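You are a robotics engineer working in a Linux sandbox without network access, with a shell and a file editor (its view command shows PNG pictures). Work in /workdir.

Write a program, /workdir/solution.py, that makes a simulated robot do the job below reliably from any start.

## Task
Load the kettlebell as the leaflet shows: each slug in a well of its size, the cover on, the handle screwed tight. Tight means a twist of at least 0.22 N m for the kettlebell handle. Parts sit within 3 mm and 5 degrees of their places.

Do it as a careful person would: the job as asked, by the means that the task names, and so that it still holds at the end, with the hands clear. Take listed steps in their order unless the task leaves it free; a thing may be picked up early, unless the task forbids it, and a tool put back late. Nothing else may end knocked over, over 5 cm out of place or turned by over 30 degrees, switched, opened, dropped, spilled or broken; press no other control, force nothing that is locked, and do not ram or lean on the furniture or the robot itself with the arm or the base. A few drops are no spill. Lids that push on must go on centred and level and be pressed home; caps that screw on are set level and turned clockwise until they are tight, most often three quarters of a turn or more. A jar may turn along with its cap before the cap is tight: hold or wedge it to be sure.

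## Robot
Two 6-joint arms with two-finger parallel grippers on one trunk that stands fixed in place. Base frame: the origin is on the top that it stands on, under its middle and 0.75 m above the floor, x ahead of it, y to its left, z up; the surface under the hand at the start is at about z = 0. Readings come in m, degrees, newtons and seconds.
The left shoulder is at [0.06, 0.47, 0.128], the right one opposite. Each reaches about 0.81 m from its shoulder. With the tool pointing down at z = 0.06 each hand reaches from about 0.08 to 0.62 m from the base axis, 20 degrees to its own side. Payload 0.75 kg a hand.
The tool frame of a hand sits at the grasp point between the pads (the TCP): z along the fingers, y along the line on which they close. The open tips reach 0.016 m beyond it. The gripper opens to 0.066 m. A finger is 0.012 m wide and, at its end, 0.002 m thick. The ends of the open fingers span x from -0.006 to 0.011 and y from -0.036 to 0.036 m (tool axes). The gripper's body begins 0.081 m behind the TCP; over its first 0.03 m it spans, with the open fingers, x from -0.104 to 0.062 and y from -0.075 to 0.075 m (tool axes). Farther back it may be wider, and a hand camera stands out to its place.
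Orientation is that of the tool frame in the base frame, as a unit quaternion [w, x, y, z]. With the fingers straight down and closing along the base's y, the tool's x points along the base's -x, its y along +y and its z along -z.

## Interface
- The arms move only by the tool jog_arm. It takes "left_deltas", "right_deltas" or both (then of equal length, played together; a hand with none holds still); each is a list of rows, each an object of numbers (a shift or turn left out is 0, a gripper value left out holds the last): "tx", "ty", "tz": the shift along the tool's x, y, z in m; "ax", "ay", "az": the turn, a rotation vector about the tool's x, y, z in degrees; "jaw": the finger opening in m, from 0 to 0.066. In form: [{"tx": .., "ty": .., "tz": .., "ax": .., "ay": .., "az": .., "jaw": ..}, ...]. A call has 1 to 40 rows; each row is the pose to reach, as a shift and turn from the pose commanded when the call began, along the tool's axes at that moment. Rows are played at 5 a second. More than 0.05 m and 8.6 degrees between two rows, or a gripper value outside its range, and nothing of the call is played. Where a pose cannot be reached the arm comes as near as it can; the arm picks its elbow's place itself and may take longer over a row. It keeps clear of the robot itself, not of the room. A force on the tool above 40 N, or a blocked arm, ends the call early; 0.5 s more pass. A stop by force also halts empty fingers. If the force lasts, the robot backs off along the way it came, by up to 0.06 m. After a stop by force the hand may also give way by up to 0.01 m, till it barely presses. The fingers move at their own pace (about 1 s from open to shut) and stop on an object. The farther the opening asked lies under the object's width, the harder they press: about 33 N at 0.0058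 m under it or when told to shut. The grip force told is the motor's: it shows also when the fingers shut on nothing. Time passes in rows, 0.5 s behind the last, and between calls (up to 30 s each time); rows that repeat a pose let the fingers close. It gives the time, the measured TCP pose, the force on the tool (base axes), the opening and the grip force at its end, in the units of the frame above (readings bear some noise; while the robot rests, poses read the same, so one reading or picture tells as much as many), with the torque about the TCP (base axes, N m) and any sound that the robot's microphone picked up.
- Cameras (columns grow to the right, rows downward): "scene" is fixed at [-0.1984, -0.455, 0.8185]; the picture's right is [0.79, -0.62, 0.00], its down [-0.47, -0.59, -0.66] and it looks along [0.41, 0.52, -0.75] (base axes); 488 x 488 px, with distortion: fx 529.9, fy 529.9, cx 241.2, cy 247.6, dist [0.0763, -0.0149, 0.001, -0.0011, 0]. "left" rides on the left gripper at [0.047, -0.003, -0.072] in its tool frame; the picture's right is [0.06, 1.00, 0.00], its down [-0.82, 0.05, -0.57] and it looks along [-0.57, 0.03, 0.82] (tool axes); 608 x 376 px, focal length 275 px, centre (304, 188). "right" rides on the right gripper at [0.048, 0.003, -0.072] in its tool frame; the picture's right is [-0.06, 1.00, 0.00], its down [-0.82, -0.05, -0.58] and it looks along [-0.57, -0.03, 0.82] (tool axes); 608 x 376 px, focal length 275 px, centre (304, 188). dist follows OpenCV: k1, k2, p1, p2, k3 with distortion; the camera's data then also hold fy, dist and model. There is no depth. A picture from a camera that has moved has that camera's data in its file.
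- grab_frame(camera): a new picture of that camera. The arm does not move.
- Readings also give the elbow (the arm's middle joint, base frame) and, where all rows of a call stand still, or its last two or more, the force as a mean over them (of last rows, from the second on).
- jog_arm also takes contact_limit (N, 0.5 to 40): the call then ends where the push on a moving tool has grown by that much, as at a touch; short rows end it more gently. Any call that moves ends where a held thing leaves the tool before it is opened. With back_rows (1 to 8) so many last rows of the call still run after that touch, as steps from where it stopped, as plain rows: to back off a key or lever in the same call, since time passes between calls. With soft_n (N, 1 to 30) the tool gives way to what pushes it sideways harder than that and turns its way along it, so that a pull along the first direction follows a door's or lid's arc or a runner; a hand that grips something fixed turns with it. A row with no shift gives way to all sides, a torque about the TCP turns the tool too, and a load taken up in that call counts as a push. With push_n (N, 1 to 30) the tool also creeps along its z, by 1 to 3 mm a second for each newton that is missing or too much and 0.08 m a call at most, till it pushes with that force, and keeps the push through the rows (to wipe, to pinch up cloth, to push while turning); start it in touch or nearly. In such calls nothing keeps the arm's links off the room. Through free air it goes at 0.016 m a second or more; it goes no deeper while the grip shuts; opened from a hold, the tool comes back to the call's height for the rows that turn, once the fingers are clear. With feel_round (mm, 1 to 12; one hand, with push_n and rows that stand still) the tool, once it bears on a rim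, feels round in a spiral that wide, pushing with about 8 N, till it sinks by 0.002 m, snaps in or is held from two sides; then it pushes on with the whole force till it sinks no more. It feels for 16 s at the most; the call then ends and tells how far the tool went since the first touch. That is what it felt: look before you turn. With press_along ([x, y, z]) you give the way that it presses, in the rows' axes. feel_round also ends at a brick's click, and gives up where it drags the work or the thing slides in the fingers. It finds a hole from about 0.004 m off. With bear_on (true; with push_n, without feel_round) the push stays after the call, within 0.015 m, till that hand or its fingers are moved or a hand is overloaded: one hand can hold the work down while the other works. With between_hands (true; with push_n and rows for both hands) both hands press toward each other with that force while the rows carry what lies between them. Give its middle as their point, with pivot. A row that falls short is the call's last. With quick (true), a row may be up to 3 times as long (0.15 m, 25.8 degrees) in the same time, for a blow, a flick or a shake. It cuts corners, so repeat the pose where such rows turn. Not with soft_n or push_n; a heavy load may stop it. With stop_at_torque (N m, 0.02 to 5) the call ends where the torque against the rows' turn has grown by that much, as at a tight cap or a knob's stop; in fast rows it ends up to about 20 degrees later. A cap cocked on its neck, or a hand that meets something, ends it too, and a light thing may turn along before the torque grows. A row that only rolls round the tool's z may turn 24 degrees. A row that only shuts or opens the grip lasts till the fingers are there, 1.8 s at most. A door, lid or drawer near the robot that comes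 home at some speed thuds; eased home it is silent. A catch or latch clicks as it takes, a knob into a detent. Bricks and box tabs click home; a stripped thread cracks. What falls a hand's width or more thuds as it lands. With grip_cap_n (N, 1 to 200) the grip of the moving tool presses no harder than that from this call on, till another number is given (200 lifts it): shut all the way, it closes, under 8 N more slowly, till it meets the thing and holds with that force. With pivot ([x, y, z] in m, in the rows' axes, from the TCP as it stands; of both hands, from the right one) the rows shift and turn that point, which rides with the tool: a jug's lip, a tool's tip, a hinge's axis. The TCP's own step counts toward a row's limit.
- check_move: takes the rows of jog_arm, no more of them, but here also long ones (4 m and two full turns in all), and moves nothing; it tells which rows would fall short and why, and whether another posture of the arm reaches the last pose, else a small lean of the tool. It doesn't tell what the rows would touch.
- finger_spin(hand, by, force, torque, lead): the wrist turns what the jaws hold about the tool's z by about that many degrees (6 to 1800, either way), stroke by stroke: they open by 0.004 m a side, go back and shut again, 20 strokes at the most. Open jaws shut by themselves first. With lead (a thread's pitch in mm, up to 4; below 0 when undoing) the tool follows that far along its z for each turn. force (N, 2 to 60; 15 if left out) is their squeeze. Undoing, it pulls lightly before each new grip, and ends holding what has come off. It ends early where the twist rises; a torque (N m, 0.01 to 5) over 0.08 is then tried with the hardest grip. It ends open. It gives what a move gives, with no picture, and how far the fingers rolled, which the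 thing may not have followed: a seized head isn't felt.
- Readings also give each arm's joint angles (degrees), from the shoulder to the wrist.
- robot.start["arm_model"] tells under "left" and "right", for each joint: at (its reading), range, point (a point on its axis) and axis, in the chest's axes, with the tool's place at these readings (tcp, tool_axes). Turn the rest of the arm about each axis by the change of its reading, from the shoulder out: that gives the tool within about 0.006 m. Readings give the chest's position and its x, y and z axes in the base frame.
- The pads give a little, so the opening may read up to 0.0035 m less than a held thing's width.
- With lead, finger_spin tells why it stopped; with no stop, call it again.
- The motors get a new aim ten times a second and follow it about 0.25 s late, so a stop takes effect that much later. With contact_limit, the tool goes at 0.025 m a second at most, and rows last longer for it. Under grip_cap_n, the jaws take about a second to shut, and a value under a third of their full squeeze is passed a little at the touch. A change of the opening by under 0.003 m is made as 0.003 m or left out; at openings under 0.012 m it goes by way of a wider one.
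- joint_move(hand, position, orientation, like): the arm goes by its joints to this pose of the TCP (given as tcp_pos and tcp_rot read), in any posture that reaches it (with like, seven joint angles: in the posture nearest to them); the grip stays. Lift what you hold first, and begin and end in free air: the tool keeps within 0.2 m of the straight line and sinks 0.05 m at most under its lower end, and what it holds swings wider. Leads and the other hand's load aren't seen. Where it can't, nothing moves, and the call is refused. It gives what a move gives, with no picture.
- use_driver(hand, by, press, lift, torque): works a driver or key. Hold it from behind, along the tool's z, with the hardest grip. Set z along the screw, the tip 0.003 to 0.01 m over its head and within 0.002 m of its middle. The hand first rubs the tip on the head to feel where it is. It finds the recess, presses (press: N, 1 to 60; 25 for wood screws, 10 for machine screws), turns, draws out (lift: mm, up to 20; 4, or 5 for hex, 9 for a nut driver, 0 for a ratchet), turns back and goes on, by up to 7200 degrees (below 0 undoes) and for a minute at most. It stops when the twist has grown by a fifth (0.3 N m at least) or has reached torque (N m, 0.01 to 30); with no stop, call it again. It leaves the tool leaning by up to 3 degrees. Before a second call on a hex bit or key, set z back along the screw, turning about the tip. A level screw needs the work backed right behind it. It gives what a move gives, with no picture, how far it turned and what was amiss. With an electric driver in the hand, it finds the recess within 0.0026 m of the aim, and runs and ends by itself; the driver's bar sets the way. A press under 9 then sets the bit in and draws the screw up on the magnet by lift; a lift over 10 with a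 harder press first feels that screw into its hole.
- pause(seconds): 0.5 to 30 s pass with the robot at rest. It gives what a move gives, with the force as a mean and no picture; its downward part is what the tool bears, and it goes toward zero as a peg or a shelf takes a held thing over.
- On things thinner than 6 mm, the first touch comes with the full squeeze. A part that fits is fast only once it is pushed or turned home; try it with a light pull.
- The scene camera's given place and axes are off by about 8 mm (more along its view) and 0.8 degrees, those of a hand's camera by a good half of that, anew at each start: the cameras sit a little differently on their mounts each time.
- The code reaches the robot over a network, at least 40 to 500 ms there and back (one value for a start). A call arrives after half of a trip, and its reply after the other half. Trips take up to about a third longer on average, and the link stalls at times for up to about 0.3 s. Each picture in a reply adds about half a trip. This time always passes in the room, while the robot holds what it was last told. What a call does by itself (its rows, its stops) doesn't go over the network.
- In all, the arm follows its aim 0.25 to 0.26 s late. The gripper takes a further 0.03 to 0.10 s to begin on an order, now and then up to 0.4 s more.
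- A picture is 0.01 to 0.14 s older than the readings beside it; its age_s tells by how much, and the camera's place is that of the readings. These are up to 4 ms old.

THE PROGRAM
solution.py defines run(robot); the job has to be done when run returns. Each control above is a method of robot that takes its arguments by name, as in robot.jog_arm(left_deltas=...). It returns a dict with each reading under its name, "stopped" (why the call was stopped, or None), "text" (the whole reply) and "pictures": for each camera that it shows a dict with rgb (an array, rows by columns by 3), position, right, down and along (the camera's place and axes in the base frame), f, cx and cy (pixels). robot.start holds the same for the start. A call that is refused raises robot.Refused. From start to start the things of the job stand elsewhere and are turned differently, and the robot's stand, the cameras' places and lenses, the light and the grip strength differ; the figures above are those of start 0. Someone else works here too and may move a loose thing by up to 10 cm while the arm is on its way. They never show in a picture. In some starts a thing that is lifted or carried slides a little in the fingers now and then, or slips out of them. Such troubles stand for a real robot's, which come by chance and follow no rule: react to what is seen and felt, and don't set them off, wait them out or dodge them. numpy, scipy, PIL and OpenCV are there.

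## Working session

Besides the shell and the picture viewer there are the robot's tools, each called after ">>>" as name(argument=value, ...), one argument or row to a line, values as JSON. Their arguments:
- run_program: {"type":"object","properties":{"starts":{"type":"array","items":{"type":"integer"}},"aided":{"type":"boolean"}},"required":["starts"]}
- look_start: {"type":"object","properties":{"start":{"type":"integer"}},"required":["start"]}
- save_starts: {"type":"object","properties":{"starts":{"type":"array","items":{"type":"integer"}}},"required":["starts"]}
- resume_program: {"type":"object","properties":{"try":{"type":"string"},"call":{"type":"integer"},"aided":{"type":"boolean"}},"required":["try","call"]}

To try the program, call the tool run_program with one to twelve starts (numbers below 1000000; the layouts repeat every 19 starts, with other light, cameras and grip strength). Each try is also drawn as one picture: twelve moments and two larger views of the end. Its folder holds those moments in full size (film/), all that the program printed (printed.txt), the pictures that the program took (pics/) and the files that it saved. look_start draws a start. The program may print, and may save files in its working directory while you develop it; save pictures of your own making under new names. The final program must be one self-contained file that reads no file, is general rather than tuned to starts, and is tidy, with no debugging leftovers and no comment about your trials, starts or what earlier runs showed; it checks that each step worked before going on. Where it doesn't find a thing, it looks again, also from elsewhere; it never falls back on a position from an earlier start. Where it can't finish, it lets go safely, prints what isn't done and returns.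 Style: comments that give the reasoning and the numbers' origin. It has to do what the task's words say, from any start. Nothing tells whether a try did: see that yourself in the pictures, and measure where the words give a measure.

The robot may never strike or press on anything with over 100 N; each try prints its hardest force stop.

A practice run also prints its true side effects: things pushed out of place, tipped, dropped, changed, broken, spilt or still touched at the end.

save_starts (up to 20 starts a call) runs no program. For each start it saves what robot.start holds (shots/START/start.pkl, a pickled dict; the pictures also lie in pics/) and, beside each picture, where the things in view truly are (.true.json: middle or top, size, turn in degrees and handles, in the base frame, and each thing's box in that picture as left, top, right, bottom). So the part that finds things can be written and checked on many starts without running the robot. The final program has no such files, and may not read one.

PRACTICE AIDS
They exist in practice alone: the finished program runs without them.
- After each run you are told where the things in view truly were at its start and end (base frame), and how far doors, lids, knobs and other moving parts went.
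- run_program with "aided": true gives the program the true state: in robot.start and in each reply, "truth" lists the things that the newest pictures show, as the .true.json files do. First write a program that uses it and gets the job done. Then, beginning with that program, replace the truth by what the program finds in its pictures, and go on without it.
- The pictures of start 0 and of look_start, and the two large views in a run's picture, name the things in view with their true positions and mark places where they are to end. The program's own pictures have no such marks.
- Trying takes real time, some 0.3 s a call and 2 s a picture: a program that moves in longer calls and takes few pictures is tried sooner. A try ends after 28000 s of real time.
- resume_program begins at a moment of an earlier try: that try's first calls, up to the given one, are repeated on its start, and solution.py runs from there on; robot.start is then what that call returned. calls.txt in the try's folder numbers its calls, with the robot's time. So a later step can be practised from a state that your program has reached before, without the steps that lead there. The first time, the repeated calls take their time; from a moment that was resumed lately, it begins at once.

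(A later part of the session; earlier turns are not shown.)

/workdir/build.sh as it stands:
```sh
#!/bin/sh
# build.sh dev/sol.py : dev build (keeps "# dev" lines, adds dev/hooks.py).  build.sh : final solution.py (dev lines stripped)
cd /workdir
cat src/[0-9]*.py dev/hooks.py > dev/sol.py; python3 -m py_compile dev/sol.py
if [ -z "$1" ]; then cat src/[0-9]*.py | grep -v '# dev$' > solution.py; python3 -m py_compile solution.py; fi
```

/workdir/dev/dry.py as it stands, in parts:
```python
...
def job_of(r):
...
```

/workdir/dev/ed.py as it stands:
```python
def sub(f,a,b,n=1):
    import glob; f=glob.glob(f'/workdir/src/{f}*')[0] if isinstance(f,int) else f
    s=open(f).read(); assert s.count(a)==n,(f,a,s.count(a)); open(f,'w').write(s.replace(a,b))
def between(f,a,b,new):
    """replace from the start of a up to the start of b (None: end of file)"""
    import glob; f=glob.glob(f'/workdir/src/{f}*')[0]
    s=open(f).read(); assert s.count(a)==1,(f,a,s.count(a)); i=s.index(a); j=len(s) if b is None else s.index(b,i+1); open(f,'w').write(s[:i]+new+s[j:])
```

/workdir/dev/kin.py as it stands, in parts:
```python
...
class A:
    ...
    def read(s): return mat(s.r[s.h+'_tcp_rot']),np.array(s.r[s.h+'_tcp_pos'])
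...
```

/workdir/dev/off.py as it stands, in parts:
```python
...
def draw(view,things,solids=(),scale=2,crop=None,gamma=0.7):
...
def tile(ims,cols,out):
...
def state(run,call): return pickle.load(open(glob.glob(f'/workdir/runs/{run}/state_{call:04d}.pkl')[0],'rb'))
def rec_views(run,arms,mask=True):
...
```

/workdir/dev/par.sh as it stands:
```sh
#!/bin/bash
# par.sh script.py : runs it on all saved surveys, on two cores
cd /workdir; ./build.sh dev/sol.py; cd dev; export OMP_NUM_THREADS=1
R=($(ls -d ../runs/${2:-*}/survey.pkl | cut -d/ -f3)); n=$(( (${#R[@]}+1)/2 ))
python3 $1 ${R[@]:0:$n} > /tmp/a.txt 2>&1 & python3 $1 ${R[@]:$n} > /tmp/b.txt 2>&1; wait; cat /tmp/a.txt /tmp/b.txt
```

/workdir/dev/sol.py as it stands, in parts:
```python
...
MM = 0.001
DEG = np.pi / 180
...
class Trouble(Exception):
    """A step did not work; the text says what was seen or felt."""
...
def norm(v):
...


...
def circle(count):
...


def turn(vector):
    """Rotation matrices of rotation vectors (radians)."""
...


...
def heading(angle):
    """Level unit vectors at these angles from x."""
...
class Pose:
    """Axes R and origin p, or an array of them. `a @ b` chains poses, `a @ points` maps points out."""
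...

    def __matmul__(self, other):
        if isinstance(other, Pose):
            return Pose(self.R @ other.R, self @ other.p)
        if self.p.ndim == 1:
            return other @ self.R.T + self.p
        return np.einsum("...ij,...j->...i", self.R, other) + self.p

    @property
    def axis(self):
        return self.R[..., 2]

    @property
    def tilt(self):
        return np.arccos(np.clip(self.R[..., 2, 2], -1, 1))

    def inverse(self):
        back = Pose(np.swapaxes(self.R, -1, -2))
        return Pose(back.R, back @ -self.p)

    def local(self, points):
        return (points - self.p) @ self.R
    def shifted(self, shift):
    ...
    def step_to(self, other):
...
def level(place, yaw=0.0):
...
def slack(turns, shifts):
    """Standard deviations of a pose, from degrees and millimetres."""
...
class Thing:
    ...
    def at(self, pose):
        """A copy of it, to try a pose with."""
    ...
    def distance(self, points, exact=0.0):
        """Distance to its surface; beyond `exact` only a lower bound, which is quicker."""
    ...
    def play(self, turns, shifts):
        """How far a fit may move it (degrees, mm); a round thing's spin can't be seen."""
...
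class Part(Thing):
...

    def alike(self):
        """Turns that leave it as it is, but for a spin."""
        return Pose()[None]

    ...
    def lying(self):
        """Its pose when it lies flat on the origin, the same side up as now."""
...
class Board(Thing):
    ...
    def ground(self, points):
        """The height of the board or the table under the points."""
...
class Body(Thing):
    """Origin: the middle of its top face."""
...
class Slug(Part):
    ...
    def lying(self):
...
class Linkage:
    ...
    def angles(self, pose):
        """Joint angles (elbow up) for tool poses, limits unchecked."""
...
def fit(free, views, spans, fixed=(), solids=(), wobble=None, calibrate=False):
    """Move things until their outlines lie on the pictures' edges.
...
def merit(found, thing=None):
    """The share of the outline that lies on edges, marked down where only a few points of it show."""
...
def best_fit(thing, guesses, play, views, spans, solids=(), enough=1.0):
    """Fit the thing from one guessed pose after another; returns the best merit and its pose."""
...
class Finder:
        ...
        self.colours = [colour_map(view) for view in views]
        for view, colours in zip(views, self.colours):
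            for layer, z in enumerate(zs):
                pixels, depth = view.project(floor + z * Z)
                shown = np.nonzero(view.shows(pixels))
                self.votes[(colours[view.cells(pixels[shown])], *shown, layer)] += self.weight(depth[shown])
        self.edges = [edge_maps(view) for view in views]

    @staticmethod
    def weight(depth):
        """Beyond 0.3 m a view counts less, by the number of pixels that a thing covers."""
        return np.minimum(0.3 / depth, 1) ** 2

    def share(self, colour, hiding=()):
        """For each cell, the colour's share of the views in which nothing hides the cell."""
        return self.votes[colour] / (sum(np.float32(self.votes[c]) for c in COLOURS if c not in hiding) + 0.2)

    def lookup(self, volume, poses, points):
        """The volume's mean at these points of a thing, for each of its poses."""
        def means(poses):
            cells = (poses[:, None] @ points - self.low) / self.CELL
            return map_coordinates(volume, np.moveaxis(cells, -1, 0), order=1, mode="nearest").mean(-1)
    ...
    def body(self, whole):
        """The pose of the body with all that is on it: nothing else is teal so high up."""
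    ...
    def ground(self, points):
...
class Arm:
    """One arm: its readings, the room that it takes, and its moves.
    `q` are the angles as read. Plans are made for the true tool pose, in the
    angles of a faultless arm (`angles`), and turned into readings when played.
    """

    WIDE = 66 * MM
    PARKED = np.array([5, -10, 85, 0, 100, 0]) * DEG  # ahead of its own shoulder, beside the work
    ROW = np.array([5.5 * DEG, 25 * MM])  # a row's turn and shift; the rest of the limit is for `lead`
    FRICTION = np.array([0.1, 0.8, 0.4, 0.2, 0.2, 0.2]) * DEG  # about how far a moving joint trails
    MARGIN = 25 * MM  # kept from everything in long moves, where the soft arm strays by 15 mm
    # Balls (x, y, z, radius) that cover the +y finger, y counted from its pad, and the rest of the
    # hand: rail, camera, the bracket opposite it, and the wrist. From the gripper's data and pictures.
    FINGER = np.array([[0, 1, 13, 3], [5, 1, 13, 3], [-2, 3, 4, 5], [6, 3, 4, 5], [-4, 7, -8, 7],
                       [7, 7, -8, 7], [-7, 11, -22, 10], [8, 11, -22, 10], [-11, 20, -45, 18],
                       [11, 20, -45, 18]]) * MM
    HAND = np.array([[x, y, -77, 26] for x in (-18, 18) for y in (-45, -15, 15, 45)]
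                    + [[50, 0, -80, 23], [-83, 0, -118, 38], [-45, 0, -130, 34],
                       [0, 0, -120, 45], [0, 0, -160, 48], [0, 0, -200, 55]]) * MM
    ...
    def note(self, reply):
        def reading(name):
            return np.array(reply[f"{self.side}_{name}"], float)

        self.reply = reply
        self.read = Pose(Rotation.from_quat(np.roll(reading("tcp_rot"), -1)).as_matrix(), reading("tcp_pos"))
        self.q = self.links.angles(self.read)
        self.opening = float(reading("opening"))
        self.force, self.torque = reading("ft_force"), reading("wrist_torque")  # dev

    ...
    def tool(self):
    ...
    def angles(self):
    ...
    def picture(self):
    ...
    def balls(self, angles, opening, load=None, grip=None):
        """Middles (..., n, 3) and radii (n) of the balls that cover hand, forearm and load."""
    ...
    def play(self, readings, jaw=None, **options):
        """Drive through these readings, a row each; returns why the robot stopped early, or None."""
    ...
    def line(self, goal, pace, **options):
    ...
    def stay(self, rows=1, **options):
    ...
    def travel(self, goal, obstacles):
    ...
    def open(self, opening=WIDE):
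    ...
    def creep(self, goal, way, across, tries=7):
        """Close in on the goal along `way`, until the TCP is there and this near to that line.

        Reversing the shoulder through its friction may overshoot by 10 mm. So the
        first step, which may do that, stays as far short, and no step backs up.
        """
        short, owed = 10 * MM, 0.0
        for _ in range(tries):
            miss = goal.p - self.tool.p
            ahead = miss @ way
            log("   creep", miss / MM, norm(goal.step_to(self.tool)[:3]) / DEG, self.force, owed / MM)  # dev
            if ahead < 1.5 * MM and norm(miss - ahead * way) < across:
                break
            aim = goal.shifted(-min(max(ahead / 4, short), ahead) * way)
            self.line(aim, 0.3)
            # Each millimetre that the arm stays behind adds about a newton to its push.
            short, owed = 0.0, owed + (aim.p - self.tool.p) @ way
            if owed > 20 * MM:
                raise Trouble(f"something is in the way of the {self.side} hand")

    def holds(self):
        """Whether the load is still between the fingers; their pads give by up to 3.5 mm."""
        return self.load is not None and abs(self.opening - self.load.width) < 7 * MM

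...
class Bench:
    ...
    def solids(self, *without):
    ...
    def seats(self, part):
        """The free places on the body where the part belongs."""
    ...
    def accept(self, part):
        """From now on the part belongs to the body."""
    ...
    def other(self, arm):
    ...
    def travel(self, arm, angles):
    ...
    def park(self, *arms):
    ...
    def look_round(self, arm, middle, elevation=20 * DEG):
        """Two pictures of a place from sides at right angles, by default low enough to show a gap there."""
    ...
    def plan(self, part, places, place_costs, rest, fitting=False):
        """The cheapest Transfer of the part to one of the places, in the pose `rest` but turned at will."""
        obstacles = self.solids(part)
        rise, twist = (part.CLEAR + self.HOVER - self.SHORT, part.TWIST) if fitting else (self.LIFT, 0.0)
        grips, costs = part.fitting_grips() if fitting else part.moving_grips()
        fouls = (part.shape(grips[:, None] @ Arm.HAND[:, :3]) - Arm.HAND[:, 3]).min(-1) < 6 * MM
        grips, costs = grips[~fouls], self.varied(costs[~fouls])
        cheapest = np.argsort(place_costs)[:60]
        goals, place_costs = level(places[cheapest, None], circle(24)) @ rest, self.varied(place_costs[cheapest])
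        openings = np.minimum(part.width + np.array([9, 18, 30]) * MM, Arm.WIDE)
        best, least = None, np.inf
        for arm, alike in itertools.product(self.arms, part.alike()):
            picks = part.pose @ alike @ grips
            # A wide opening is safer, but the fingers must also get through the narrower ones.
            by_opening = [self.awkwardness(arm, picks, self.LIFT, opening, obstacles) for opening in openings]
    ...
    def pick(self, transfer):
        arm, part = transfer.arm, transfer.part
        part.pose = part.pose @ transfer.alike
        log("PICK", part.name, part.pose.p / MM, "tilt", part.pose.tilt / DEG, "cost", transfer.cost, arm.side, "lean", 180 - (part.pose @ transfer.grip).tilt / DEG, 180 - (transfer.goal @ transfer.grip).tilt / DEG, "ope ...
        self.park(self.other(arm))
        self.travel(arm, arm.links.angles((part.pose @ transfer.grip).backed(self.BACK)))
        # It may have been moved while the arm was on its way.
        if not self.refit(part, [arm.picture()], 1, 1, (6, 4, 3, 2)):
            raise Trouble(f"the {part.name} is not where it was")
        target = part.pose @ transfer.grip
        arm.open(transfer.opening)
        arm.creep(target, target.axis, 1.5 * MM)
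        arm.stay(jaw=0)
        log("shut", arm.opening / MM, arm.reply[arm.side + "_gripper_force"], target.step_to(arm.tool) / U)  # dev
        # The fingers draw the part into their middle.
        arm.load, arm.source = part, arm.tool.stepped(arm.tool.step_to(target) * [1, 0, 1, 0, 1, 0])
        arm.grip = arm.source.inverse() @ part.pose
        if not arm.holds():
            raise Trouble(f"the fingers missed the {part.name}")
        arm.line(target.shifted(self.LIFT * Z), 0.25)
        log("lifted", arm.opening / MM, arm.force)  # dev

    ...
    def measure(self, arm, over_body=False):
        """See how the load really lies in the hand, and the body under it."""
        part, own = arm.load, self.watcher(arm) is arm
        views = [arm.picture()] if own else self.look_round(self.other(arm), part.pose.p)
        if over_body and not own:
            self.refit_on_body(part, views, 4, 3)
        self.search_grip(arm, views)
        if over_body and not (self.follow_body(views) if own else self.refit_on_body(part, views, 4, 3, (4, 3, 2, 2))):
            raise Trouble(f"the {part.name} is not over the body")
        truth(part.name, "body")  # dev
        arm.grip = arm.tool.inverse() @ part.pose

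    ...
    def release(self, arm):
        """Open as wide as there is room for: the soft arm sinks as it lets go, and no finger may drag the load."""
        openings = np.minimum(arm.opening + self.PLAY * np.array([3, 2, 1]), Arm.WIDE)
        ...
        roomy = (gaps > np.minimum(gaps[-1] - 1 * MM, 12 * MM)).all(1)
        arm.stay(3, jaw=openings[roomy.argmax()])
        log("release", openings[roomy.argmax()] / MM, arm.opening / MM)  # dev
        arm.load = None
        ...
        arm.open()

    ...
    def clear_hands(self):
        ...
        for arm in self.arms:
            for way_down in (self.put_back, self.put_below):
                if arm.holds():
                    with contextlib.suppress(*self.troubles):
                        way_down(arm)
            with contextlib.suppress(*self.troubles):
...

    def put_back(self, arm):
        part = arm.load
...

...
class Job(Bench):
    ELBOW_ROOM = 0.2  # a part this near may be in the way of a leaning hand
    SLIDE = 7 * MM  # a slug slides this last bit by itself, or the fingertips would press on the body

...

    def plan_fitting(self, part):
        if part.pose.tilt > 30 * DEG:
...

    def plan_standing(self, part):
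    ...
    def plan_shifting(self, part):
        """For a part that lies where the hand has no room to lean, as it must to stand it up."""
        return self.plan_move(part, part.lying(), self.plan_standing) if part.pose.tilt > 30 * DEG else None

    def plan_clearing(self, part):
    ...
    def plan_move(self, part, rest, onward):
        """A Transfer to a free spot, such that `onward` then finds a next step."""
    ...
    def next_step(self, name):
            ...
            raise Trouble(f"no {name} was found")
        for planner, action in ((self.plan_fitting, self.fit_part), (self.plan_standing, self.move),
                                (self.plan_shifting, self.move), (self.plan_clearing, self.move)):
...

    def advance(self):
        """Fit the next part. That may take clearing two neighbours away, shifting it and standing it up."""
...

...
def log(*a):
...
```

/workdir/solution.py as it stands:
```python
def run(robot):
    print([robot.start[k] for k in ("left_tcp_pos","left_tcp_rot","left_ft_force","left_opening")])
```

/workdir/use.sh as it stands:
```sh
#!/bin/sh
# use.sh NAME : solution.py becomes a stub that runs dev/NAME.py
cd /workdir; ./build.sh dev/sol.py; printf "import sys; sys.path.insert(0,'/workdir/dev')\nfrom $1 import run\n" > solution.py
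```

```bash
cd /workdir && cat > dev/t2.py <<'EOF'
from off import *
import re
out=[]
for d in sorted(glob.glob('/workdir/runs/01[7-9]*/rec.pkl')+glob.glob('/workdir/runs/024*/rec.pkl')):
    run=d.split('/')[-2]; L=open(d[:-7]+'log.txt').read().split('\n')
    for i,l in enumerate(L):
        m=re.match(r'(\d+) PICK (\D+) \[(.*?)\] tilt (\S+) cost \S+ (\w+) lean (\S+)',l)
        if not m: continue
        blk=L[i+1:i+14]; j=[k for k,x in enumerate(blk) if ' shut ' in x]
        if not j or 'refit' not in blk[0] or 'creep' not in blk[j[0]-1]: continue
        f=np.array(re.findall(r'\[(.*?)\]',blk[j[0]-1])[1].split(),float); out.append((f[2],run,m[1],m[2],m[4],j[0]-1))
print(np.percentile([o[0] for o in out],[0,10,50,90,97,100]),len(out)); print(*sorted(out)[-10:],sep='\n')
run='024_start106'; job=state(run,128); V=rec_views(run,job.arms); v=V[131]; s=[p for p in job.loose if 'brass' in p.name][0]
print(s.pose.p/MM, v.camera.p/MM, job.body.pose.p/MM, job.board.pose.p/MM)
for t,sh in ((1,1),(1,3),(1,8),(4,8)):
    sh_,p=best_fit(s,[s.pose,*s.pose.shifted(4*MM*heading(circle(6)))],s.play(t,sh),[v],(10,6,4,3,2,2)); print(t,sh,sh_,p.p/MM,p.tilt/DEG)
f=fit({},[v],(8,6,4,3,2,2),fixed=[s,job.board],wobble=slack(1,5)); print(merit(f),v.wobble/U)
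for a in job.arms: print(a.links.error/np.r_[[DEG]*10,U,U], a.given_mount.step_to(a.mount)/U)
EOF
cd dev && OMP_NUM_THREADS=1 python3 t2.py; grep " put \| sits" ../runs/024_start106/log.txt
```

```text
[-1.9  -0.02  2.1   3.1   3.75 24.3 ] 219
(np.float64(3.4), '019_start63', '272', 'handle', '1.03', 4)
(np.float64(3.6), '019_start63', '148', 'cover', '0.25', 4)
(np.float64(3.7), '018_start63', '165', 'brass slug', '0.12', 4)
(np.float64(3.8), '024_start109', '150', 'brass slug', '0.15', 4)
(np.float64(4.1), '019_start63', '123', 'brass slug', '0.086', 4)
(np.float64(5.7), '017_start59', '645', 'cover', '7.80', 4)
(np.float64(7.8), '018_start61', '267', 'cover', '0.17', 5)
(np.float64(7.9), '024_start109', '236', 'handle', '90.0', 5)
(np.float64(9.1), '017_start51', '77', 'steel slug', '90.4', 6)
(np.float64(24.3), '024_start107', '74', 'steel slug', '89.7', 7)
[148.27 208.24   9.9 ] [ 88.7  222.97 155.59] [284.83  -0.32  85.5 ] [324.61  -0.01  12.  ]
1 1 0.7469879518072289 [149.04 207.29  11.32] 88.0518020862461
1 3 0.6626506024096386 [148.7  207.55  12.11] 88.73629255626545
1 8 0.6506024096385542 [148.67 207.56  12.17] 88.76125114479196
4 8 0.7073170731707317 [149.8  207.13   9.78] 86.30561787139081
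0.6138613861386139 [ 0.02 -0.03  0.02 -1.96 -0.6   1.89]
[ 0.06  0.3  -0.6  -0.58  4.2   1.4   0.02 -0.08  0.36 -0.24 -0.24  0.28 -0.01  1.11  2.74  0.32  0.11  0.23 -0.    1.3   0.63 -0.46] [-0.82 -0.19  0.25 -5.5  -0.56 -7.94]
[-0.28  0.1   0.22  1.25  1.93  0.9   0.01  0.03  0.09 -0.18  0.08 -0.12 -0.03  1.47 -2.64  3.24 -0.19  0.34  0.    0.74 -0.37  0.16] [ 0.    0.21 -0.14 -1.4   1.09 -8.18]
58 sits True [0.25 -0.17 0.52] 0.029
81 sits True [-0.19 -0.17 0.94] 0.018
103 sits True [-0.16 0.30 0.89] 0.043
128 sits True [-0.27 -0.019 -0.64] 0.021
144 put [0.35 -2.00 -0.72] 0.76 [-3.50 2.10 12.7]
167 sits True [0.17 -0.11 0.35] 0.020
198 sits True [0.047 -0.099 -0.58] 0.59
210 put [0.38 0.17 -1.24] 95.8 [1.20 1.90 10.7]
230 put [0.82 -2.96 0.080] 1.13 [-1.30 4.90 6.70]
264 sits True [-0.055 -0.28 -0.046] 0.27
333 sits True [-0.021 -0.023 0.62] 1.06
```

```bash
cd /workdir && rm -rf /tmp/src_024 && cp -r src /tmp/src_024 && cd dev && cat > t3.py <<'EOF'
from ed import *
sub(80,"SLIDE = 7 * MM","SLIDE = 10 * MM")
sub(60,'''        self.force, self.torque = reading("ft_force"), reading("wrist_torque")  # dev''',
'''        self.bears_down = reading("ft_force")[2] > self.TOUCH
        self.force, self.torque = reading("ft_force"), reading("wrist_torque")  # dev''')
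sub(60,'''    MARGIN = 25 * MM''','''    TOUCH = 7.0  # N upward; on the way down, that friction alone reads up to 5
    MARGIN = 25 * MM''')
sub(60,'''            if ahead < 1.5 * MM and norm(miss - ahead * way) < across:
''','''            if (ahead < 1.5 * MM and norm(miss - ahead * way) < across) or (self.bears_down and norm(miss) < 5 * MM):
''')
sub(60,'''until the TCP is there and this near to that line.''','''until the TCP is there and this near to that line, or lands just short.''')
sub(60,'''    def holds(self):''','''    def ease_off(self):
        """Take the push off fingertips that have met the table, where they would jam as they shut."""
        for _ in range(5):
            if self.bears_down:
                self.line(self.tool.shifted(1.5 * MM * Z), 0.3)
                log("   eased", self.tool.p / MM, self.force)  # dev

    def touch_down(self):
        """Lower the load until it meets whatever is under it. The first bit only takes up the joints' friction."""
        self.line(self.tool.shifted(-5 * MM * Z), 0.15)
        self.line(self.tool.shifted(-self.load.pose.p[2] * Z), 0.15, contact_limit=self.TOUCH)

    def holds(self):''')
sub(70,'''        arm.stay(jaw=0)''','''        arm.ease_off()
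        arm.stay(jaw=0)''')
sub(70,'''            for way_down in (self.put_back, self.put_below):
                if arm.holds():
                    with contextlib.suppress(*self.troubles):
                        way_down(arm)''','''            for step in (self.take_back, Arm.touch_down):
                if arm.holds():
                    with contextlib.suppress(*self.troubles):
                        step(arm)''')
between(70,"    def put_back(self, arm):",None,'''    def take_back(self, arm):
        """Carry the load to just above where it was picked up."""
        part = arm.load
        if self.body.distance(part.pose.p[None], exact=1)[0] < 0.04 and part.pose.p[2] > Body.HEIGHT - 0.03:
            arm.line(arm.tool.shifted(part.CLEAR * Z), 0.2)
        self.park(self.other(arm))
        self.travel(arm, arm.links.angles(arm.source.shifted(self.LIFT * Z)))
''')
sub(70,'''        log("release", openings[roomy.argmax()] / MM, arm.opening / MM)''','''        log("release", openings[roomy.argmax()] / MM, arm.opening / MM, arm.force, arm.source and (arm.tool.p - arm.source.p) / MM)'''.replace('arm.source and ','None if arm.source is None else '))
sub(70,'''        grips, costs = grips[~fouls]''','''        # A weight that hangs far to the side of the fingers twists itself out of a weak grip.
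        fouls |= np.abs((np.cross(part.middle - grips.p, rest.R[2]) * grips.axis).sum(1)) > 35 * MM
        grips, costs = grips[~fouls]''')
sub(70,'''        views = [arm.picture()] if own else self.look_round(self.other(arm), part.pose.p)''',
'''        aim = part.pose.p if over_body else part.pose @ part.middle
        views = [arm.picture()] if own else self.look_round(self.other(arm), aim)''')
sub(20,'''    def alike(self):
        """Turns that''','''    @property
    def middle(self):
        return self.balls[:, :3].mean(0)

    def alike(self):
        """Turns that''')
EOF
python3 t3.py; cat > rnd.py <<'EOF'
"""random lying handles"""
from dry import *
import zlib
for r in sys.argv[1:]:
  rng=np.random.default_rng(zlib.crc32(r.encode()))
  for k in range(3):
    J=job_of(r)
    for p in J.PARTS[:-1]:
        q=[x for x in J.loose if x.name==p.name][0]; q.pose=J.body.pose@Pose(p=J.seats(q)[0]); J.accept(q)
    h=J.loose[0]
    while True:
        h.pose=Pose(turn(rng.choice([-1,1])*np.pi/2*X)); pl=np.array([rng.uniform(0.1,0.5),rng.uniform(-0.42,0.42),0]); pl[2]=J.board.ground(pl[None])[0]
        h.pose=level(pl,rng.uniform(0,7))@h.lying(); m=h.pose@h.balls[:,:3]
        if min(t.distance(m,exact=1).min() for t in J.solids(h,J.board) if not isinstance(t,Level))>0.022: break
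    t0=time.time()
    try: J.advance()
    except Trouble as e: J.trace.append('TROUBLE '+str(e)+' '+'>'.join(f.name for f in traceback.extract_tb(e.__traceback__)[2:]))
    print(r[4:],k,pl[:2],*J.trace,round(time.time()-t0),flush=True)
EOF
time ./par.sh dry.py '*' | sed 's/ st[LR][^ ]*//g; s/ br[LR][^ ]*//g'
```

```text
start20 coR0>0:0.3 haR0>96:4.0 haR13>13:0.8 159 344 10
start23 haL45>45:2.3 coR16>16:1.1 haL8>8:0.6 175 382 11
start24 coR8>8:0.6 haR17>17:0.9 159 333 14
start26 coR10>0:0.5 haR0>96:3.0 haR17>17:0.9 172 369 10
start30 coR16>8:0.7 haL16>11_:5.3 haL0>96:5.3 haL19>19:1.0 176 383 13
start31 coR0>0:0.2 haR54>83:7.4 haR6>6:0.5 162 364 10
start32 coR8>0:0.3 haR13>13:0.8 159 322 9
start33 coR0>0:0.2 haL15>21_:5.3 haL0>96:3.3 haL17>17:0.8 174 388 13
start34 coR0>0:0.2 haR12>12:0.6 156 336 10
start37 coR0>0:0.2 haR28>95:4.2 haR6>6:0.4 147 321 8
start16 coR24>24:1.6 haL30>30:1.3 127 257 6
start17 coR0>0:0.2 haR13>13:0.7 129 277 7
start9 coR11>8:0.8 haR18>18:0.9 128 272 7
start38 coR8>0:0.5 haR0>96:3.1 haR17>17:0.9 147 319 9
start41 coR12>8:0.7 haR7>88:2.5 haR22>22:1.1 146 304 10
start44 coR0>0:0.2 haR10>72:2.2 haR6>6:0.5 144 306 9
start45 coR10>0:0.5 haR0>96:3.0 haR17>17:0.9 172 377 12
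start39 coR0>0:0.3 haR0>96:4.1 haR13>13:0.8 159 345 11
start42 haL45>45:2.3 coR16>16:1.1 haL8>8:0.6 175 390 13
start43 coR8>8:0.6 haR17>17:0.9 159 343 14
start49 coR16>8:0.7 haL16>11_:5.2 haL0>96:5.3 haL19>19:1.0 176 382 12
start50 coR0>0:0.2 haR54>83:7.2 haR6>6:0.5 176 412 13
start52 coR0>0:0.2 haL15>21_:5.4 haL0>96:3.3 haL17>17:0.9 174 388 14
start46 coR0>0:0.2 haR13>96:3.7 haR6>6:0.5 161 360 9
start46 coR0>0:0.2 haR13>96:3.7 haR6>6:0.5 161 361 9
start51 coR8>0:0.3 haR14>13:0.8 159 320 10
start53 coR0>0:0.2 haR12>12:0.6 156 336 11
start54 coR24>24:1.6 haL30>30:1.3 127 257 6
start55 coR0>0:0.2 haR14>13:0.7 129 276 6
start56 coR0>0:0.2 haR28>95:3.9 haR6>6:0.4 147 321 8
start59 coR25>16:1.4 haR29>30:1.3 128 255 5
start48 coR9>0:0.2 haR1>96:4.1 haR12>12:0.7 159 349 10
start60 coR12>8:0.7 haR7>88:2.6 haR22>22:1.1 146 308 9
start61 haL45>45:2.3 coR16>16:1.1 haL8>8:0.6 175 380 11
start62 coR8>8:0.6 haR17>17:0.9 159 345 16
start63 coR0>0:0.2 haR10>72:2.2 haR6>6:0.5 144 313 9
start64 coR10>0:0.5 haR0>96:2.9 haR17>17:0.9 172 368 12
real	3m14.751s
user	6m9.331s
sys	0m3.518s
```

```bash
cd /workdir/dev && cat > t3.py <<'EOF'
from ed import *
between(80,'''        for planner, action in ((self.plan_fitting''','''    def advance''','''        steps = []
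        for planner, action in ((self.plan_fitting, self.fit_part), (self.plan_standing, self.move),
                                (self.plan_shifting, self.move), (self.plan_clearing, self.move)):
            steps += [(action, transfer) for transfer in map(planner, parts) if transfer]
            if any(self.easy(transfer) for _, transfer in steps):
                break
        if not steps:
            raise Trouble(f"the {name} can't be reached")
        return min(steps, key=lambda step: step[1].cost)

''')
sub(80,'''        return self.plan_move(part, part.lying(), self.plan_standing) if part.pose.tilt > 30 * DEG else None
''','''        if part.pose.tilt < 30 * DEG:
            return None
        return self.plan_move(part, part.lying(), lambda shifted: self.easy(self.plan_standing(shifted)))
''')
sub(80,'''    def plan_fitting(self, part):''','''    @staticmethod
    def easy(transfer):
        """A Transfer that costs more is tight in several ways at once; a detour is then safer."""
        return transfer is not None and transfer.cost < 6

    def plan_fitting(self, part):''')
EOF
python3 t3.py; cd ..; ./build.sh x; cd dev; export OMP_NUM_THREADS=1; python3 dry.py $(ls -d ../runs/*start31 ../runs/*start50 | cut -d/ -f3 | while read r; do [ -f ../runs/$r/found.pkl ] && echo $r; done);  time ./par.sh rnd.py '01[3-9]*'
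```

```text
start31 stR24>24:0.2 stR24>24:0.2 stL25>70:5.6 stR24>24:0.3 brR24>24:0.1 brL32>32:0.5 coR0>0:0.2 haR7>9_:4.0 haR0>96:3.7 haR6>6:0.5 176 385 14
start50 stR24>24:0.2 stR24>24:0.2 stL0>0_:2.5 stL40>50:1.2 stR24>24:0.3 brR24>24:0.1 brL32>32:0.5 coR0>0:0.2 haR7>9_:4.0 haR0>96:3.7 haR6>6:0.5 190 433 17
start38 0 [ 0.35 -0.12] haR0>96:3.5 haR17>17:0.9 4
start38 1 [ 0.11 -0.1 ] haR47>83:3.0 haR17>17:0.9 5
start38 2 [0.21 0.19] haL0>96:3.3 haL8>8:0.6 5
start41 0 [0.17 0.11] haL0>96:3.5 haL27>27:1.2 4
start41 1 [ 0.13 -0.18] haR0>96:3.0 haR22>22:1.1 4
start41 2 [0.13 0.24] haL0>96:3.5 haL27>27:1.2 4
start44 0 [ 0.3  -0.22] haR31>88:3.2 haR6>6:0.5 4
start44 1 [0.16 0.22] haL0>96:2.5 haL19>19:0.9 4
start44 2 [ 0.32 -0.1 ] haR0>96:3.5 haR6>6:0.5 4
start45 0 [0.35 0.21] haL0>96:3.4 haL30>30:1.4 4
start45 1 [0.18 0.01] haR30>95:5.4 haR17>17:0.9 4
start45 2 [ 0.3  -0.22] haR0>96:3.1 haR17>17:0.9 4
start39 0 [0.13 0.18] haL0>96:3.5 haL13>13:0.8 4
start39 1 [ 0.27 -0.37] haR0>96:3.6 haR13>13:0.8 4
start39 2 [0.27 0.13] haL6>6_:3.5 haL0>96:3.4 haL13>13:0.8 7
start42 0 [ 0.27 -0.39] haR0>96:3.4 haR25>25:1.2 4
start42 1 [ 0.36 -0.3 ] haR0>96:3.4 haR25>25:1.2 4
start42 2 [ 0.36 -0.23] haR6>6_:3.7 haR0>96:3.0 haR25>25:1.2 6
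start43 0 [0.26 0.25] haL0>96:3.6 haL22>22:1.1 4
start43 1 [0.3  0.19] haL0>96:3.3 haL22>22:1.1 4
start43 2 [0.19 0.18] haL0>96:3.4 haL22>22:1.1 4
start49 0 [ 0.26 -0.41] haR0>96:3.6 haR19>19:0.9 4
start49 1 [ 0.12 -0.23] haR0>96:3.6 haR19>19:1.0 4
start49 2 [ 0.12 -0.23] haR0>96:3.6 haR19>19:1.0 4
start50 0 [0.12 0.15] haL0>96:3.2 haR12>12:0.6 4
start50 1 [0.33 0.15] haL25>25_:5.6 haR0>96:3.5 haR13>13:0.7 8
start50 2 [ 0.23 -0.35] haR0>96:3.6 haR6>6:0.5 3
start52 0 [ 0.21 -0.32] haR0>96:3.4 haR8>8:0.6 3
start52 1 [0.26 0.24] haL0>96:3.1 haL17>17:0.9 4
start52 2 [0.29 0.09] haL6>6_:3.4 haL0>96:3.7 haL17>17:0.9 7
start46 0 [ 0.3  -0.38] haR0>96:3.3 haR6>6:0.5 3
start46 1 [ 0.3 -0.2] haR0>96:3.4 haR6>6:0.5 4
start46 2 [0.28 0.13] haL0>96:3.2 haL27>27:1.2 4
start46 0 [0.15 0.17] haL0>96:3.5 haL27>27:1.2 4
start46 1 [0.34 0.2 ] haL15>96:3.5 haL27>27:1.2 5
start46 2 [ 0.32 -0.37] haR0>96:3.4 haR6>6:0.5 3
start51 0 [ 0.28 -0.16] haR0>96:3.4 haR13>13:0.8 4
start51 1 [ 0.37 -0.4 ] haR0>96:3.7 haR13>13:0.8 4
start51 2 [ 0.45 -0.31] haR0>96:3.6 haR13>13:0.8 4
start53 0 [ 0.33 -0.2 ] haR0>96:4.2 haR12>12:0.7 4
start53 1 [0.18 0.15] haL0>96:3.2 haL13>13:0.8 4
start53 2 [ 0.26 -0.26] haR0>96:3.4 haR12>12:0.7 4
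start54 0 [ 0.16 -0.23] haR6>6_:3.4 haR0>96:3.1 haL27>27:1.1 7
start54 1 [ 0.32 -0.28] haR0>96:3.3 haL30>30:1.2 4
start54 2 [ 0.28 -0.41] haR0>96:3.4 haL31>31:1.2 4
start55 0 [0.4  0.18] haL0>96:3.4 haL19>19:0.9 4
start55 1 [0.41 0.13] haL0>96:3.3 haL19>19:0.9 4
start55 2 [ 0.28 -0.28] haR0>96:3.4 haR13>13:0.7 4
start56 0 [0.31 0.21] haL16>80:2.5 haL22>22:1.1 5
start56 1 [0.31 0.09] haL15>96:3.8 haL25>25:1.1 4
start56 2 [ 0.13 -0.24] haR15>96:4.6 haR6>6:0.5 4
start59 0 [0.39 0.2 ] haL0>96:3.2 haL19>19:0.9 4
start59 1 [ 0.39 -0.22] haR0>96:3.5 haR30>30:1.3 4
start59 2 [ 0.14 -0.24] haR0>96:3.7 haR30>30:1.4 4
start48 0 [ 0.3  -0.23] haR16>80:2.4 haR12>12:0.7 4
start48 1 [ 0.14 -0.19] haR0>96:3.4 haR12>12:0.7 4
start48 2 [ 0.17 -0.18] haR0>96:3.2 haR12>12:0.7 4
start60 0 [ 0.14 -0.08] haR0>96:3.2 haR22>22:1.1 4
start60 1 [ 0.21 -0.09] haR16>80:2.1 haR22>22:1.1 4
start60 2 [0.4  0.14] haL0>96:4.5 haL27>27:1.2 4
start61 0 [ 0.37 -0.3 ] haR0>96:3.5 haR25>25:1.2 4
start61 1 [ 0.45 -0.34] haR0>96:3.4 haR25>25:1.2 4
start61 2 [ 0.16 -0.21] haR0>96:3.2 haR25>25:1.2 4
start62 0 [0.44 0.03] haL15>96:4.2 haL22>22:1.1 4
start62 1 [ 0.3  -0.18] haR0>96:3.2 haR17>17:0.9 4
start62 2 [0.15 0.3 ] haL6>6_:3.9 haL0>96:3.4 haL22>22:1.1 6
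start63 0 [0.19 0.24] haL0>96:4.2 haL19>19:0.9 4
start63 1 [ 0.26 -0.41] haR0>96:3.5 haR6>6:0.5 3
start63 2 [0.31 0.13] haL0>96:3.3 haL19>19:0.9 5
start64 0 [0.31 0.2 ] haL0>96:3.2 haL30>30:1.4 4
start64 1 [0.15 0.08] haL0>96:3.1 haL30>30:1.4 4
start64 2 [ 0.23 -0.32] haR0>96:3.0 haR17>17:0.9 3
real	2m38.707s
user	4m58.959s
sys	0m3.158s
```

```bash
cd /workdir && ./use.sh sol && for f in runs/01[3-9]*/log.txt; do echo -n "$(echo $f | sed 's/.*start//;s/.log.txt//'):$(grep -m1 " shut " $f | awk '{print $4}') "; done; awk 'length>120 && !/# dev/' src/*
```

```text
38:33.4 41:32.6 44:32.7 45:25.1 39:33.5 42:32.9 43:22.0 49:24.7 50:26.2 52:33.4 46:32.9 48: 51:27.8 53:25.1 54:33.0 55:26.9 56:20.9 59:32.0 48:32.8 60:31.8 61:33.0 62:20.1 63:32.4 64:32.8 48:33.3 59:32.2 62:20.2 63:32.8 64:33.1 
```

>>> run_program(
  starts=[107,109,106,105],
  aided=true,
)

```text
start 107: the program ran to its end; ended at 774 s after 337 calls; force stops 0; side effects: none; picture: runs/028_start107/film.png
truly, at the start (base frame, m): kettlebell body middle [0.318, -0.119, 0.075], turned 48.0 degrees; thick steel slug middle [0.088, 0.084, 0.014], turned 95.0 degrees; thin brass slug middle [0.152, 0.032, 0.046], turned -35.0 degrees; thick steel slug middle [0.255, 0.088, 0.046], turned -7.0 degrees; thick steel slug middle [0.331, 0.077, 0.046], turned -77.0 degrees; thin brass slug middle [0.388, 0.038, 0.046], turned -41.0 degrees; kettlebell cover middle [0.243, -0.356, 0.035], turned 77.0 degrees; kettlebell handle middle [0.382, -0.337, 0.025], turned 93.0 degrees; kettlebell board middle [0.278, -0.121, 0.011], turned -90.0 degrees; kettlebell leaflet middle [0.55, -0.125, 0.133], turned -89.0 degrees; red gym shorts middle [0.434, 0.359, 0.032], its own corners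 (two of the hem, then the upper outer ends) [[0.39, 0.366, 0.001], [0.406, 0.243, 0.002], [0.512, 0.246, 0.006], [0.53, 0.376, 0.002]], the middle of its top edge [0.466, 0.286, 0.001], 18% lying open
truly, at the end (base frame, m): kettlebell body middle [0.318, -0.119, 0.075], turned 48.0 degrees; kettlebell cover middle [0.318, -0.12, 0.103], turned 93.0 degrees; kettlebell handle middle [0.318, -0.119, 0.188], turned 63.0 degrees; red gym shorts middle [0.434, 0.359, 0.032], its own corners (two of the hem, then the upper outer ends) [[0.39, 0.366, 0.001], [0.406, 0.243, 0.002], [0.512, 0.246, 0.006], [0.53, 0.376, 0.002]], the middle of its top edge [0.466, 0.286, 0.001], 18% lying open; kettlebell leaflet middle [0.55, -0.125, 0.133], turned -89.0 degrees
The kettlebell is loaded and its handle is tight.

start 109: the program ran to its end; ended at 837 s after 330 calls; force stops 0; side effects: none; picture: runs/028_start109/film.png
truly, at the start (base frame, m): kettlebell body middle [0.188, -0.019, 0.075], turned -95.0 degrees; thick steel slug middle [0.113, 0.14, 0.046], turned -37.0 degrees; thin brass slug middle [0.107, 0.241, 0.034], turned 134.0 degrees; thick steel slug middle [0.361, 0.104, 0.046], turned -44.0 degrees; thick steel slug middle [0.337, -0.194, 0.046], turned 46.0 degrees; thin brass slug middle [0.408, 0.156, 0.03], turned -162.0 degrees; kettlebell cover middle [0.207, -0.257, 0.035], turned -175.0 degrees; kettlebell handle middle [0.329, -0.079, 0.024], turned -107.0 degrees; kettlebell leaflet middle [0.493, -0.045, 0.133], turned -96.0 degrees; kettlebell board middle [0.228, -0.022, 0.011], turned -95.0 degrees
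truly, at the end (base frame, m): kettlebell body middle [0.188, -0.019, 0.075], turned -95.0 degrees; kettlebell cover middle [0.187, -0.018, 0.103], turned -161.0 degrees; kettlebell handle middle [0.188, -0.019, 0.188], turned 19.0 degrees; red gym shorts middle [0.424, 0.427, 0.032], its own corners (two of the hem, then the upper outer ends) [[0.382, 0.438, 0.001], [0.383, 0.314, 0.002], [0.488, 0.304, 0.006], [0.522, 0.431, 0.002]], the middle of its top edge [0.447, 0.35, 0.001], 18% lying open
The kettlebell is loaded and its handle is tight.

start 106: the program ran to its end; ended at 784 s after 369 calls; force stops 0; side effects: none; picture: runs/028_start106/film.png
truly, at the start (base frame, m): kettlebell body middle [0.292, 0.001, 0.075], turned -91.0 degrees; thick steel slug middle [0.265, -0.116, 0.046], turned 176.0 degrees; thin brass slug middle [0.158, 0.207, 0.011], turned -93.0 degrees; thick steel slug middle [0.409, -0.088, 0.046], turned -9.0 degrees; thick steel slug middle [0.313, 0.111, 0.046], turned 15.0 degrees; thin brass slug middle [0.391, -0.016, 0.046], turned -19.0 degrees; kettlebell cover middle [0.231, -0.234, 0.033], turned -70.0 degrees; kettlebell handle middle [0.451, 0.06, 0.031], turned 91.0 degrees; kettlebell board middle [0.332, 0.0, 0.011], turned -91.0 degrees; kettlebell leaflet middle [0.592, -0.004, 0.133], turned -91.0 degrees; red gym shorts middle [0.481, 0.478, 0.032], its own corners (two of the hem, then the upper outer ends) [[0.438, 0.486, 0.001], [0.451, 0.363, 0.002], [0.557, 0.363, 0.006], [0.578, 0.492, 0.002]], the middle of its top edge [0.511, 0.404, 0.001], 18% lying open
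truly, at the end (base frame, m): kettlebell body middle [0.302, 0.005, 0.075], turned -104.0 degrees; kettlebell cover middle [0.302, 0.005, 0.103], turned -82.0 degrees; kettlebell handle middle [0.302, 0.005, 0.188], turned 52.0 degrees; red gym shorts middle [0.481, 0.478, 0.032], its own corners (two of the hem, then the upper outer ends) [[0.438, 0.486, 0.001], [0.451, 0.363, 0.002], [0.557, 0.363, 0.006], [0.578, 0.492, 0.002]], the middle of its top edge [0.511, 0.404, 0.001], 18% lying open
Trouble: the brass slug is not where it was.
The kettlebell is loaded and its handle is tight.

start 105: the program ran to its end; ended at 729 s after 312 calls; force stops 0; side effects: none; picture: runs/028_start105/film.png
truly, at the start (base frame, m): kettlebell body middle [0.186, 0.0, 0.075], turned -95.0 degrees; thick steel slug middle [0.335, 0.29, 0.014], turned 178.0 degrees; thin brass slug middle [0.096, 0.179, 0.034], turned -76.0 degrees; thick steel slug middle [0.354, 0.192, 0.046], turned -162.0 degrees; thick steel slug middle [0.332, -0.034, 0.046], turned 154.0 degrees; thin brass slug middle [0.236, 0.152, 0.046], turned 6.0 degrees; kettlebell cover middle [0.064, -0.148, 0.033], turned 179.0 degrees; kettlebell handle middle [0.306, -0.179, 0.029], turned -118.0 degrees; kettlebell leaflet middle [0.484, -0.028, 0.133], turned -95.0 degrees; kettlebell board middle [0.226, -0.004, 0.011], turned -95.0 degrees; red gym shorts middle [0.431, 0.421, 0.032], its own corners (two of the hem, then the upper outer ends) [[0.389, 0.434, 0.001], [0.389, 0.31, 0.001], [0.492, 0.297, 0.006], [0.529, 0.422, 0.002]], the middle of its top edge [0.451, 0.344, 0.001], 18% lying open
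truly, at the end (base frame, m): kettlebell body middle [0.187, 0.0, 0.075], turned -97.0 degrees; kettlebell cover middle [0.187, 0.0, 0.103], turned 148.0 degrees; kettlebell handle middle [0.187, 0.0, 0.188], turned -163.0 degrees; red gym shorts middle [0.431, 0.421, 0.032], its own corners (two of the hem, then the upper outer ends) [[0.389, 0.434, 0.001], [0.389, 0.31, 0.001], [0.492, 0.297, 0.006], [0.529, 0.422, 0.002]], the middle of its top edge [0.451, 0.344, 0.001], 18% lying open
The kettlebell is loaded and its handle is tight.
```

```bash
cd /workdir && dev/sum.sh 028; grep -B3 -A3 "eased" runs/028*/log.txt | cut -c1-150; grep -B4 -A1 TROUBLE runs/028_start106/log.txt | cut -c1-200; grep " home " runs/028*/log.txt | awk '{print $5}' | tr '\n' ' '; tail -22 runs/028_start106/log.txt | cut -c1-250
```

```text
028_start105 survey7 | 34 stL g0.88 in s1.5 | 60 stL g0.84 in s1.5 | 79 stL g0.84 put8N | 96 stR g0.90 in s1.2 | 117 brL g0.88 in s0.4 | 140 brR g0.85 in s0.7 | 164 coR g0.63 in s-0.8 | 191 haR g0.71 put10N | 212 haR g0.60 in s0.1 s0.9 strokes 8
028_start106 survey7 | 34 stR g0.86 in s0.7 | 55 stL g0.86 in s0.8 | 80 stR g0.87 in s1.1 | 104 brR g0.85 in s0.5 | 126 brL 
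   !!129 TROUBLE the brass slug is not where it was advance>move>pick
   survey3 | 162 brL g0.66 put14N | 180 brL g0.78 in s1.3 | 205 coR g0.54 in s-0.5 | 237 haL put5N | 252 haL g0.61(slid 4mm 1d) put6N | 273 haL g0.62 in s0.1 s-0.2 strokes 8
028_start107 survey7 | 34 stR g0.84 in s0.6 | 54 stR g0.86 in s0.6 | 75 stL g0.79 put7N | 96 stR g0.90 in s0.1 | 120 brR g0.86 in s0.1 | 146 brL g0.90 in s0.4 | 170 coR g0.60 in s-0.7 | 198 haR put13N | 215 haR g0.67 put15N | 238 haR g0.57 in s0.1 s0.9 strokes 8
028_start109 survey7 | 34 stL g0.84 in s1.4 | 57 stR g0.86 in s0.2 | 78 stL g0.90 in s1.5 | 98 brL g0.88 in s0.8 | 119 brL g0.83 put14N | 136 brR g0.86 in s0.9 | 160 coR g0.69 in s-1.0 | 187 haL put14N | 208 haL g0.70(slid 10mm 4d) put8N | 229 haL g0.61 in s0.1 s0.5 strokes 8
runs/028_start107/log.txt-80    creep [4.97 -2.45 -14.1] 0.11 [-0.40 0.50 1.60] 0.28
runs/028_start107/log.txt-81    creep [1.77 0.058 -3.21] 0.22 [-0.80 -1.40 2.90] 0.039
runs/028_start107/log.txt-82    creep [1.07 -0.31 -0.93] 0.28 [-1.10 1.80 7.10] 0.45
runs/028_start107/log.txt:83    eased [79.7 83.9 24.4] [-1.70 -0.70 8.10]
runs/028_start107/log.txt:84    eased [80.1 85.2 24.4] [-1.70 -0.10 0.50]
runs/028_start107/log.txt-85 shut 27.5 22.7 [1.05 -0.20 0.59 1.19 -1.76 -0.88]
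runs/028_start107/log.txt-86 lifted 27.5 [0.80 0.70 -7.60]
runs/028_start107/log.txt-89 grip steel slug 0.79 [251.8 76.4 99.1] 1.40 moved [0.41 0.59 -0.36] 0.38
126 sits True [0.21 0.40 0.54] 0.039
126    truth [[body [292.0 1.00 75.0] -91.0 0] [brass [158.0 207.0 11.0] -93.0 90] [brass [303.0 -35.0 70.0] -17.0 0]]
126 PICK brass slug [148.8 208.3 9.85] tilt 90.1 cost 1.33 left lean 40.1 50.0 open 53.0 to [228.0 201.5 46.0] 0.000
129 refit brass slug 0.23 [146.9 212.0 10.2] 90.4 moved [-1.96 3.77 0.36] 0.34
129 TROUBLE the brass slug is not where it was advance>move>pick
162 found body 0.50 0.70
7.03] 7.10] 7.67] 7.33] 8.03] 1.22] 6.79] 8.62] 5.92] 4.71] 8.55] 7.58] 1.11] 6.62] 6.42] 8.15] 8.79] 6.93] 5.88] -1.25] 6.11] 8.13] 6.66] 11.4] 8.71] 10.2] -0.66] 9.65] 340    creep [0.34 -0.47 -2.48] 1.08 [4.10 -10.3 3.80] -10.8
341    creep [0.40 -0.73 -2.10] 0.37 [5.00 -9.70 3.80] -9.28
343 stroke -78.5 148.4 None -0.083 [3.70 -9.50 4.60] [1.00 -1.08 1.76]
346 body 0.67 -4.06 [0.086 0.46] [[-0.004 -0.15 -0.029 0.14 1.74 -0.78]]
346    truth [[body [292.0 1.00 75.0] -91.0 0] [handle [292.0 1.00 189.0] 14.0 0]]
347    creep [4.76 -8.93 -52.7] 1.03 [-1.80 5.30 -3.80] 0.000
348    creep [0.10 -1.65 -8.58] 0.80 [5.10 -8.90 4.50] -4.69
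349    creep [0.093 1.15 0.33] 0.41 [5.10 -11.1 3.80] -7.37
352 stroke -77.3 148.3 None 0.006 [-2.60 5.40 -3.10] [1.98 -1.08 4.58]
355 body 0.72 -5.28 [0.017 0.069] [[0.001 -0.013 -0.002 -0.36 1.76 -1.27]]
355    truth [[body [292.0 1.00 75.0] -91.0 0] [handle [292.0 1.00 188.0] -167.0 0]]
356    creep [4.58 -8.45 -57.9] 1.34 [-2.50 7.10 -4.20] 0.000
357    creep [1.11 -1.41 -7.13] 0.91 [4.50 -11.2 5.10] -7.35
358    creep [-0.48 0.47 -1.96] 0.40 [4.80 -10.7 3.30] -7.36
361    >> stopped in row 40 (left hand): the torque grew by the amount asked; the commanded pose is now the measured one
362    >> stopped in row 4 (left hand): the torque grew by the amount asked; the commanded pose is now the measured one
362 stroke -76.4 119.6 stopped in row 4 (left hand): the torque grew by the amount asked; the commanded pose is now the measured one -0.008 [1.50 -3.50 2.70] [2.59 2.62 4.48]
364 look left az 75.0 el 20.0 0.20 0.050 [38.8 20.0 86.1 40.4 82.8 -57.6]
366 look left az 15.0 el 20.0 0.20 0.050 [41.4 45.4 40.7 37.9 96.5 -140.0]
368 on body handle 0.33 0.69 [0.063 -0.17 40.1] 1.67 moved [0.063 -0.17 -0.19] 2.09
368 sits True [0.063 -0.17 -0.19] 1.67
368    truth [[body [302.0 5.00 75.0] -104.0 0] [handle [302.0 5.00 188.0] 52.0 0]]
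```

```bash
cd /workdir && awk '$1>=162 && $1<=174' runs/028_start106/log.txt | cut -c1-200; cat > dev/t2.py <<'EOF'
from off import *
run='028_start106'; job=state(run,126); V=rec_views(run,job.arms); v=V[129]; s=[p for p in job.loose if 'brass' in p.name][0]
print(s.pose.p/MM, s.pose.axis); ims=[draw(v,[s],scale=3,crop=520)]
for t,sh,sp in ((1,1,(6,4,3,2)),(1,1,(10,6,4,3,2)),(3,1,(6,4,3,2)),(3,2,(10,6,4,3,2)),(4,8,(10,6,4,3,2))):
    sh_,p=best_fit(s,[s.pose,*s.pose.shifted(4*MM*heading(circle(6)))],s.play(t,sh),[v],sp); print(t,sh,sp,sh_,p.p/MM,p.axis); ims.append(draw(v,[s.at(p)],scale=3,crop=520))
tile(ims,3,'/workdir/v/a.jpg')
EOF
cd dev && OMP_NUM_THREADS=1 python3 t2.py; grep -h -A1 " PICK " ../runs/01[7-9]*/log.txt ../runs/02*/log.txt | grep refit | sed 's/ slug//' | awk '{print $4,$3}' | sort -n | head -24 | tr '\n' ' '
```

```text
162 found body 0.50 0.70
162 seated? brass slug 0.23
162 SURVEY [0.28 0.001 0.086] [[cov [0.23 -0.23 0.011] 9 0.89] [han [0.38 0.060 0.034] 93 0.69] [bra [0.11 0.25 0.010] 90 0.69]]
162 PICK brass slug [107.1 250.6 10.2] tilt 90.4 cost 1.50 left lean 30.4 60.0 open 53.0 to [228.4 226.5 46.0] 0.000
165 refit brass slug 0.66 [105.7 251.3 10.7] 91.9 moved [-1.41 0.70 0.50] 1.53
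166    creep [-36.9 5.95 -52.5] 2.63 [0.10 -0.10 1.30] 0.000
167    creep [-6.74 3.36 -14.1] 0.18 [0.90 0.20 2.70] -0.16
168    creep [-0.42 1.88 -3.00] 0.58 [-0.10 0.10 2.10] -1.09
169    creep [0.84 0.13 -1.18] 0.34 [0.50 -1.70 2.00] -1.25
170 shut 21.7 31.5 [-0.013 0.16 0.19 1.36 -0.17 -0.19]
171 lifted 21.7 [0.40 -0.90 -7.10]
173 grip brass slug 0.66 [226.3 229.0 100.8] 1.95 moved [-1.09 -0.41 0.35] 1.82
173    truth [[body [292.0 1.00 75.0] -91.0 0] [brass [236.0 227.0 101.0] -90.0 178] [brass [303.0 -35.0 70.0] -17.0 0]]
173    creep [2.32 -2.44 -50.6] 1.95 [-0.20 -1.20 0.10] 0.000
174    creep [-3.23 0.13 -10.6] 0.44 [0.30 1.40 0.000] -2.09
[148.84 208.27   9.85] [-1.    0.05 -0.  ]
1 1 (6, 4, 3, 2) 0.2289156626506024 [146.87 212.04  10.21] [-1.    0.04 -0.01]
1 1 (10, 6, 4, 3, 2) 0.24096385542168675 [146.87 212.04  10.17] [-1.    0.04 -0.01]
3 1 (6, 4, 3, 2) 0.2289156626506024 [148.14 208.09   9.38] [-1.    0.07  0.04]
3 2 (10, 6, 4, 3, 2) 0.26506024096385544 [146.9  212.25  10.2 ] [-1.    0.04 -0.01]
4 8 (10, 6, 4, 3, 2) 0.21686746987951808 [150.77 205.59   4.92] [-1.    0.07  0.01]
0.23 brass 0.24 brass 0.51 handle 0.51 steel 0.51 steel 0.57 handle 0.57 handle 0.57 handle 0.58 handle 0.60 handle 0.61 handle 0.62 handle 0.62 handle 0.62 handle 0.63 handle 0.63 handle 0.63 handle 0.64 handle 0.64 handle 0.65 brass 0.65 handle 0.65 handle 0.66 brass 0.66 handle 
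```

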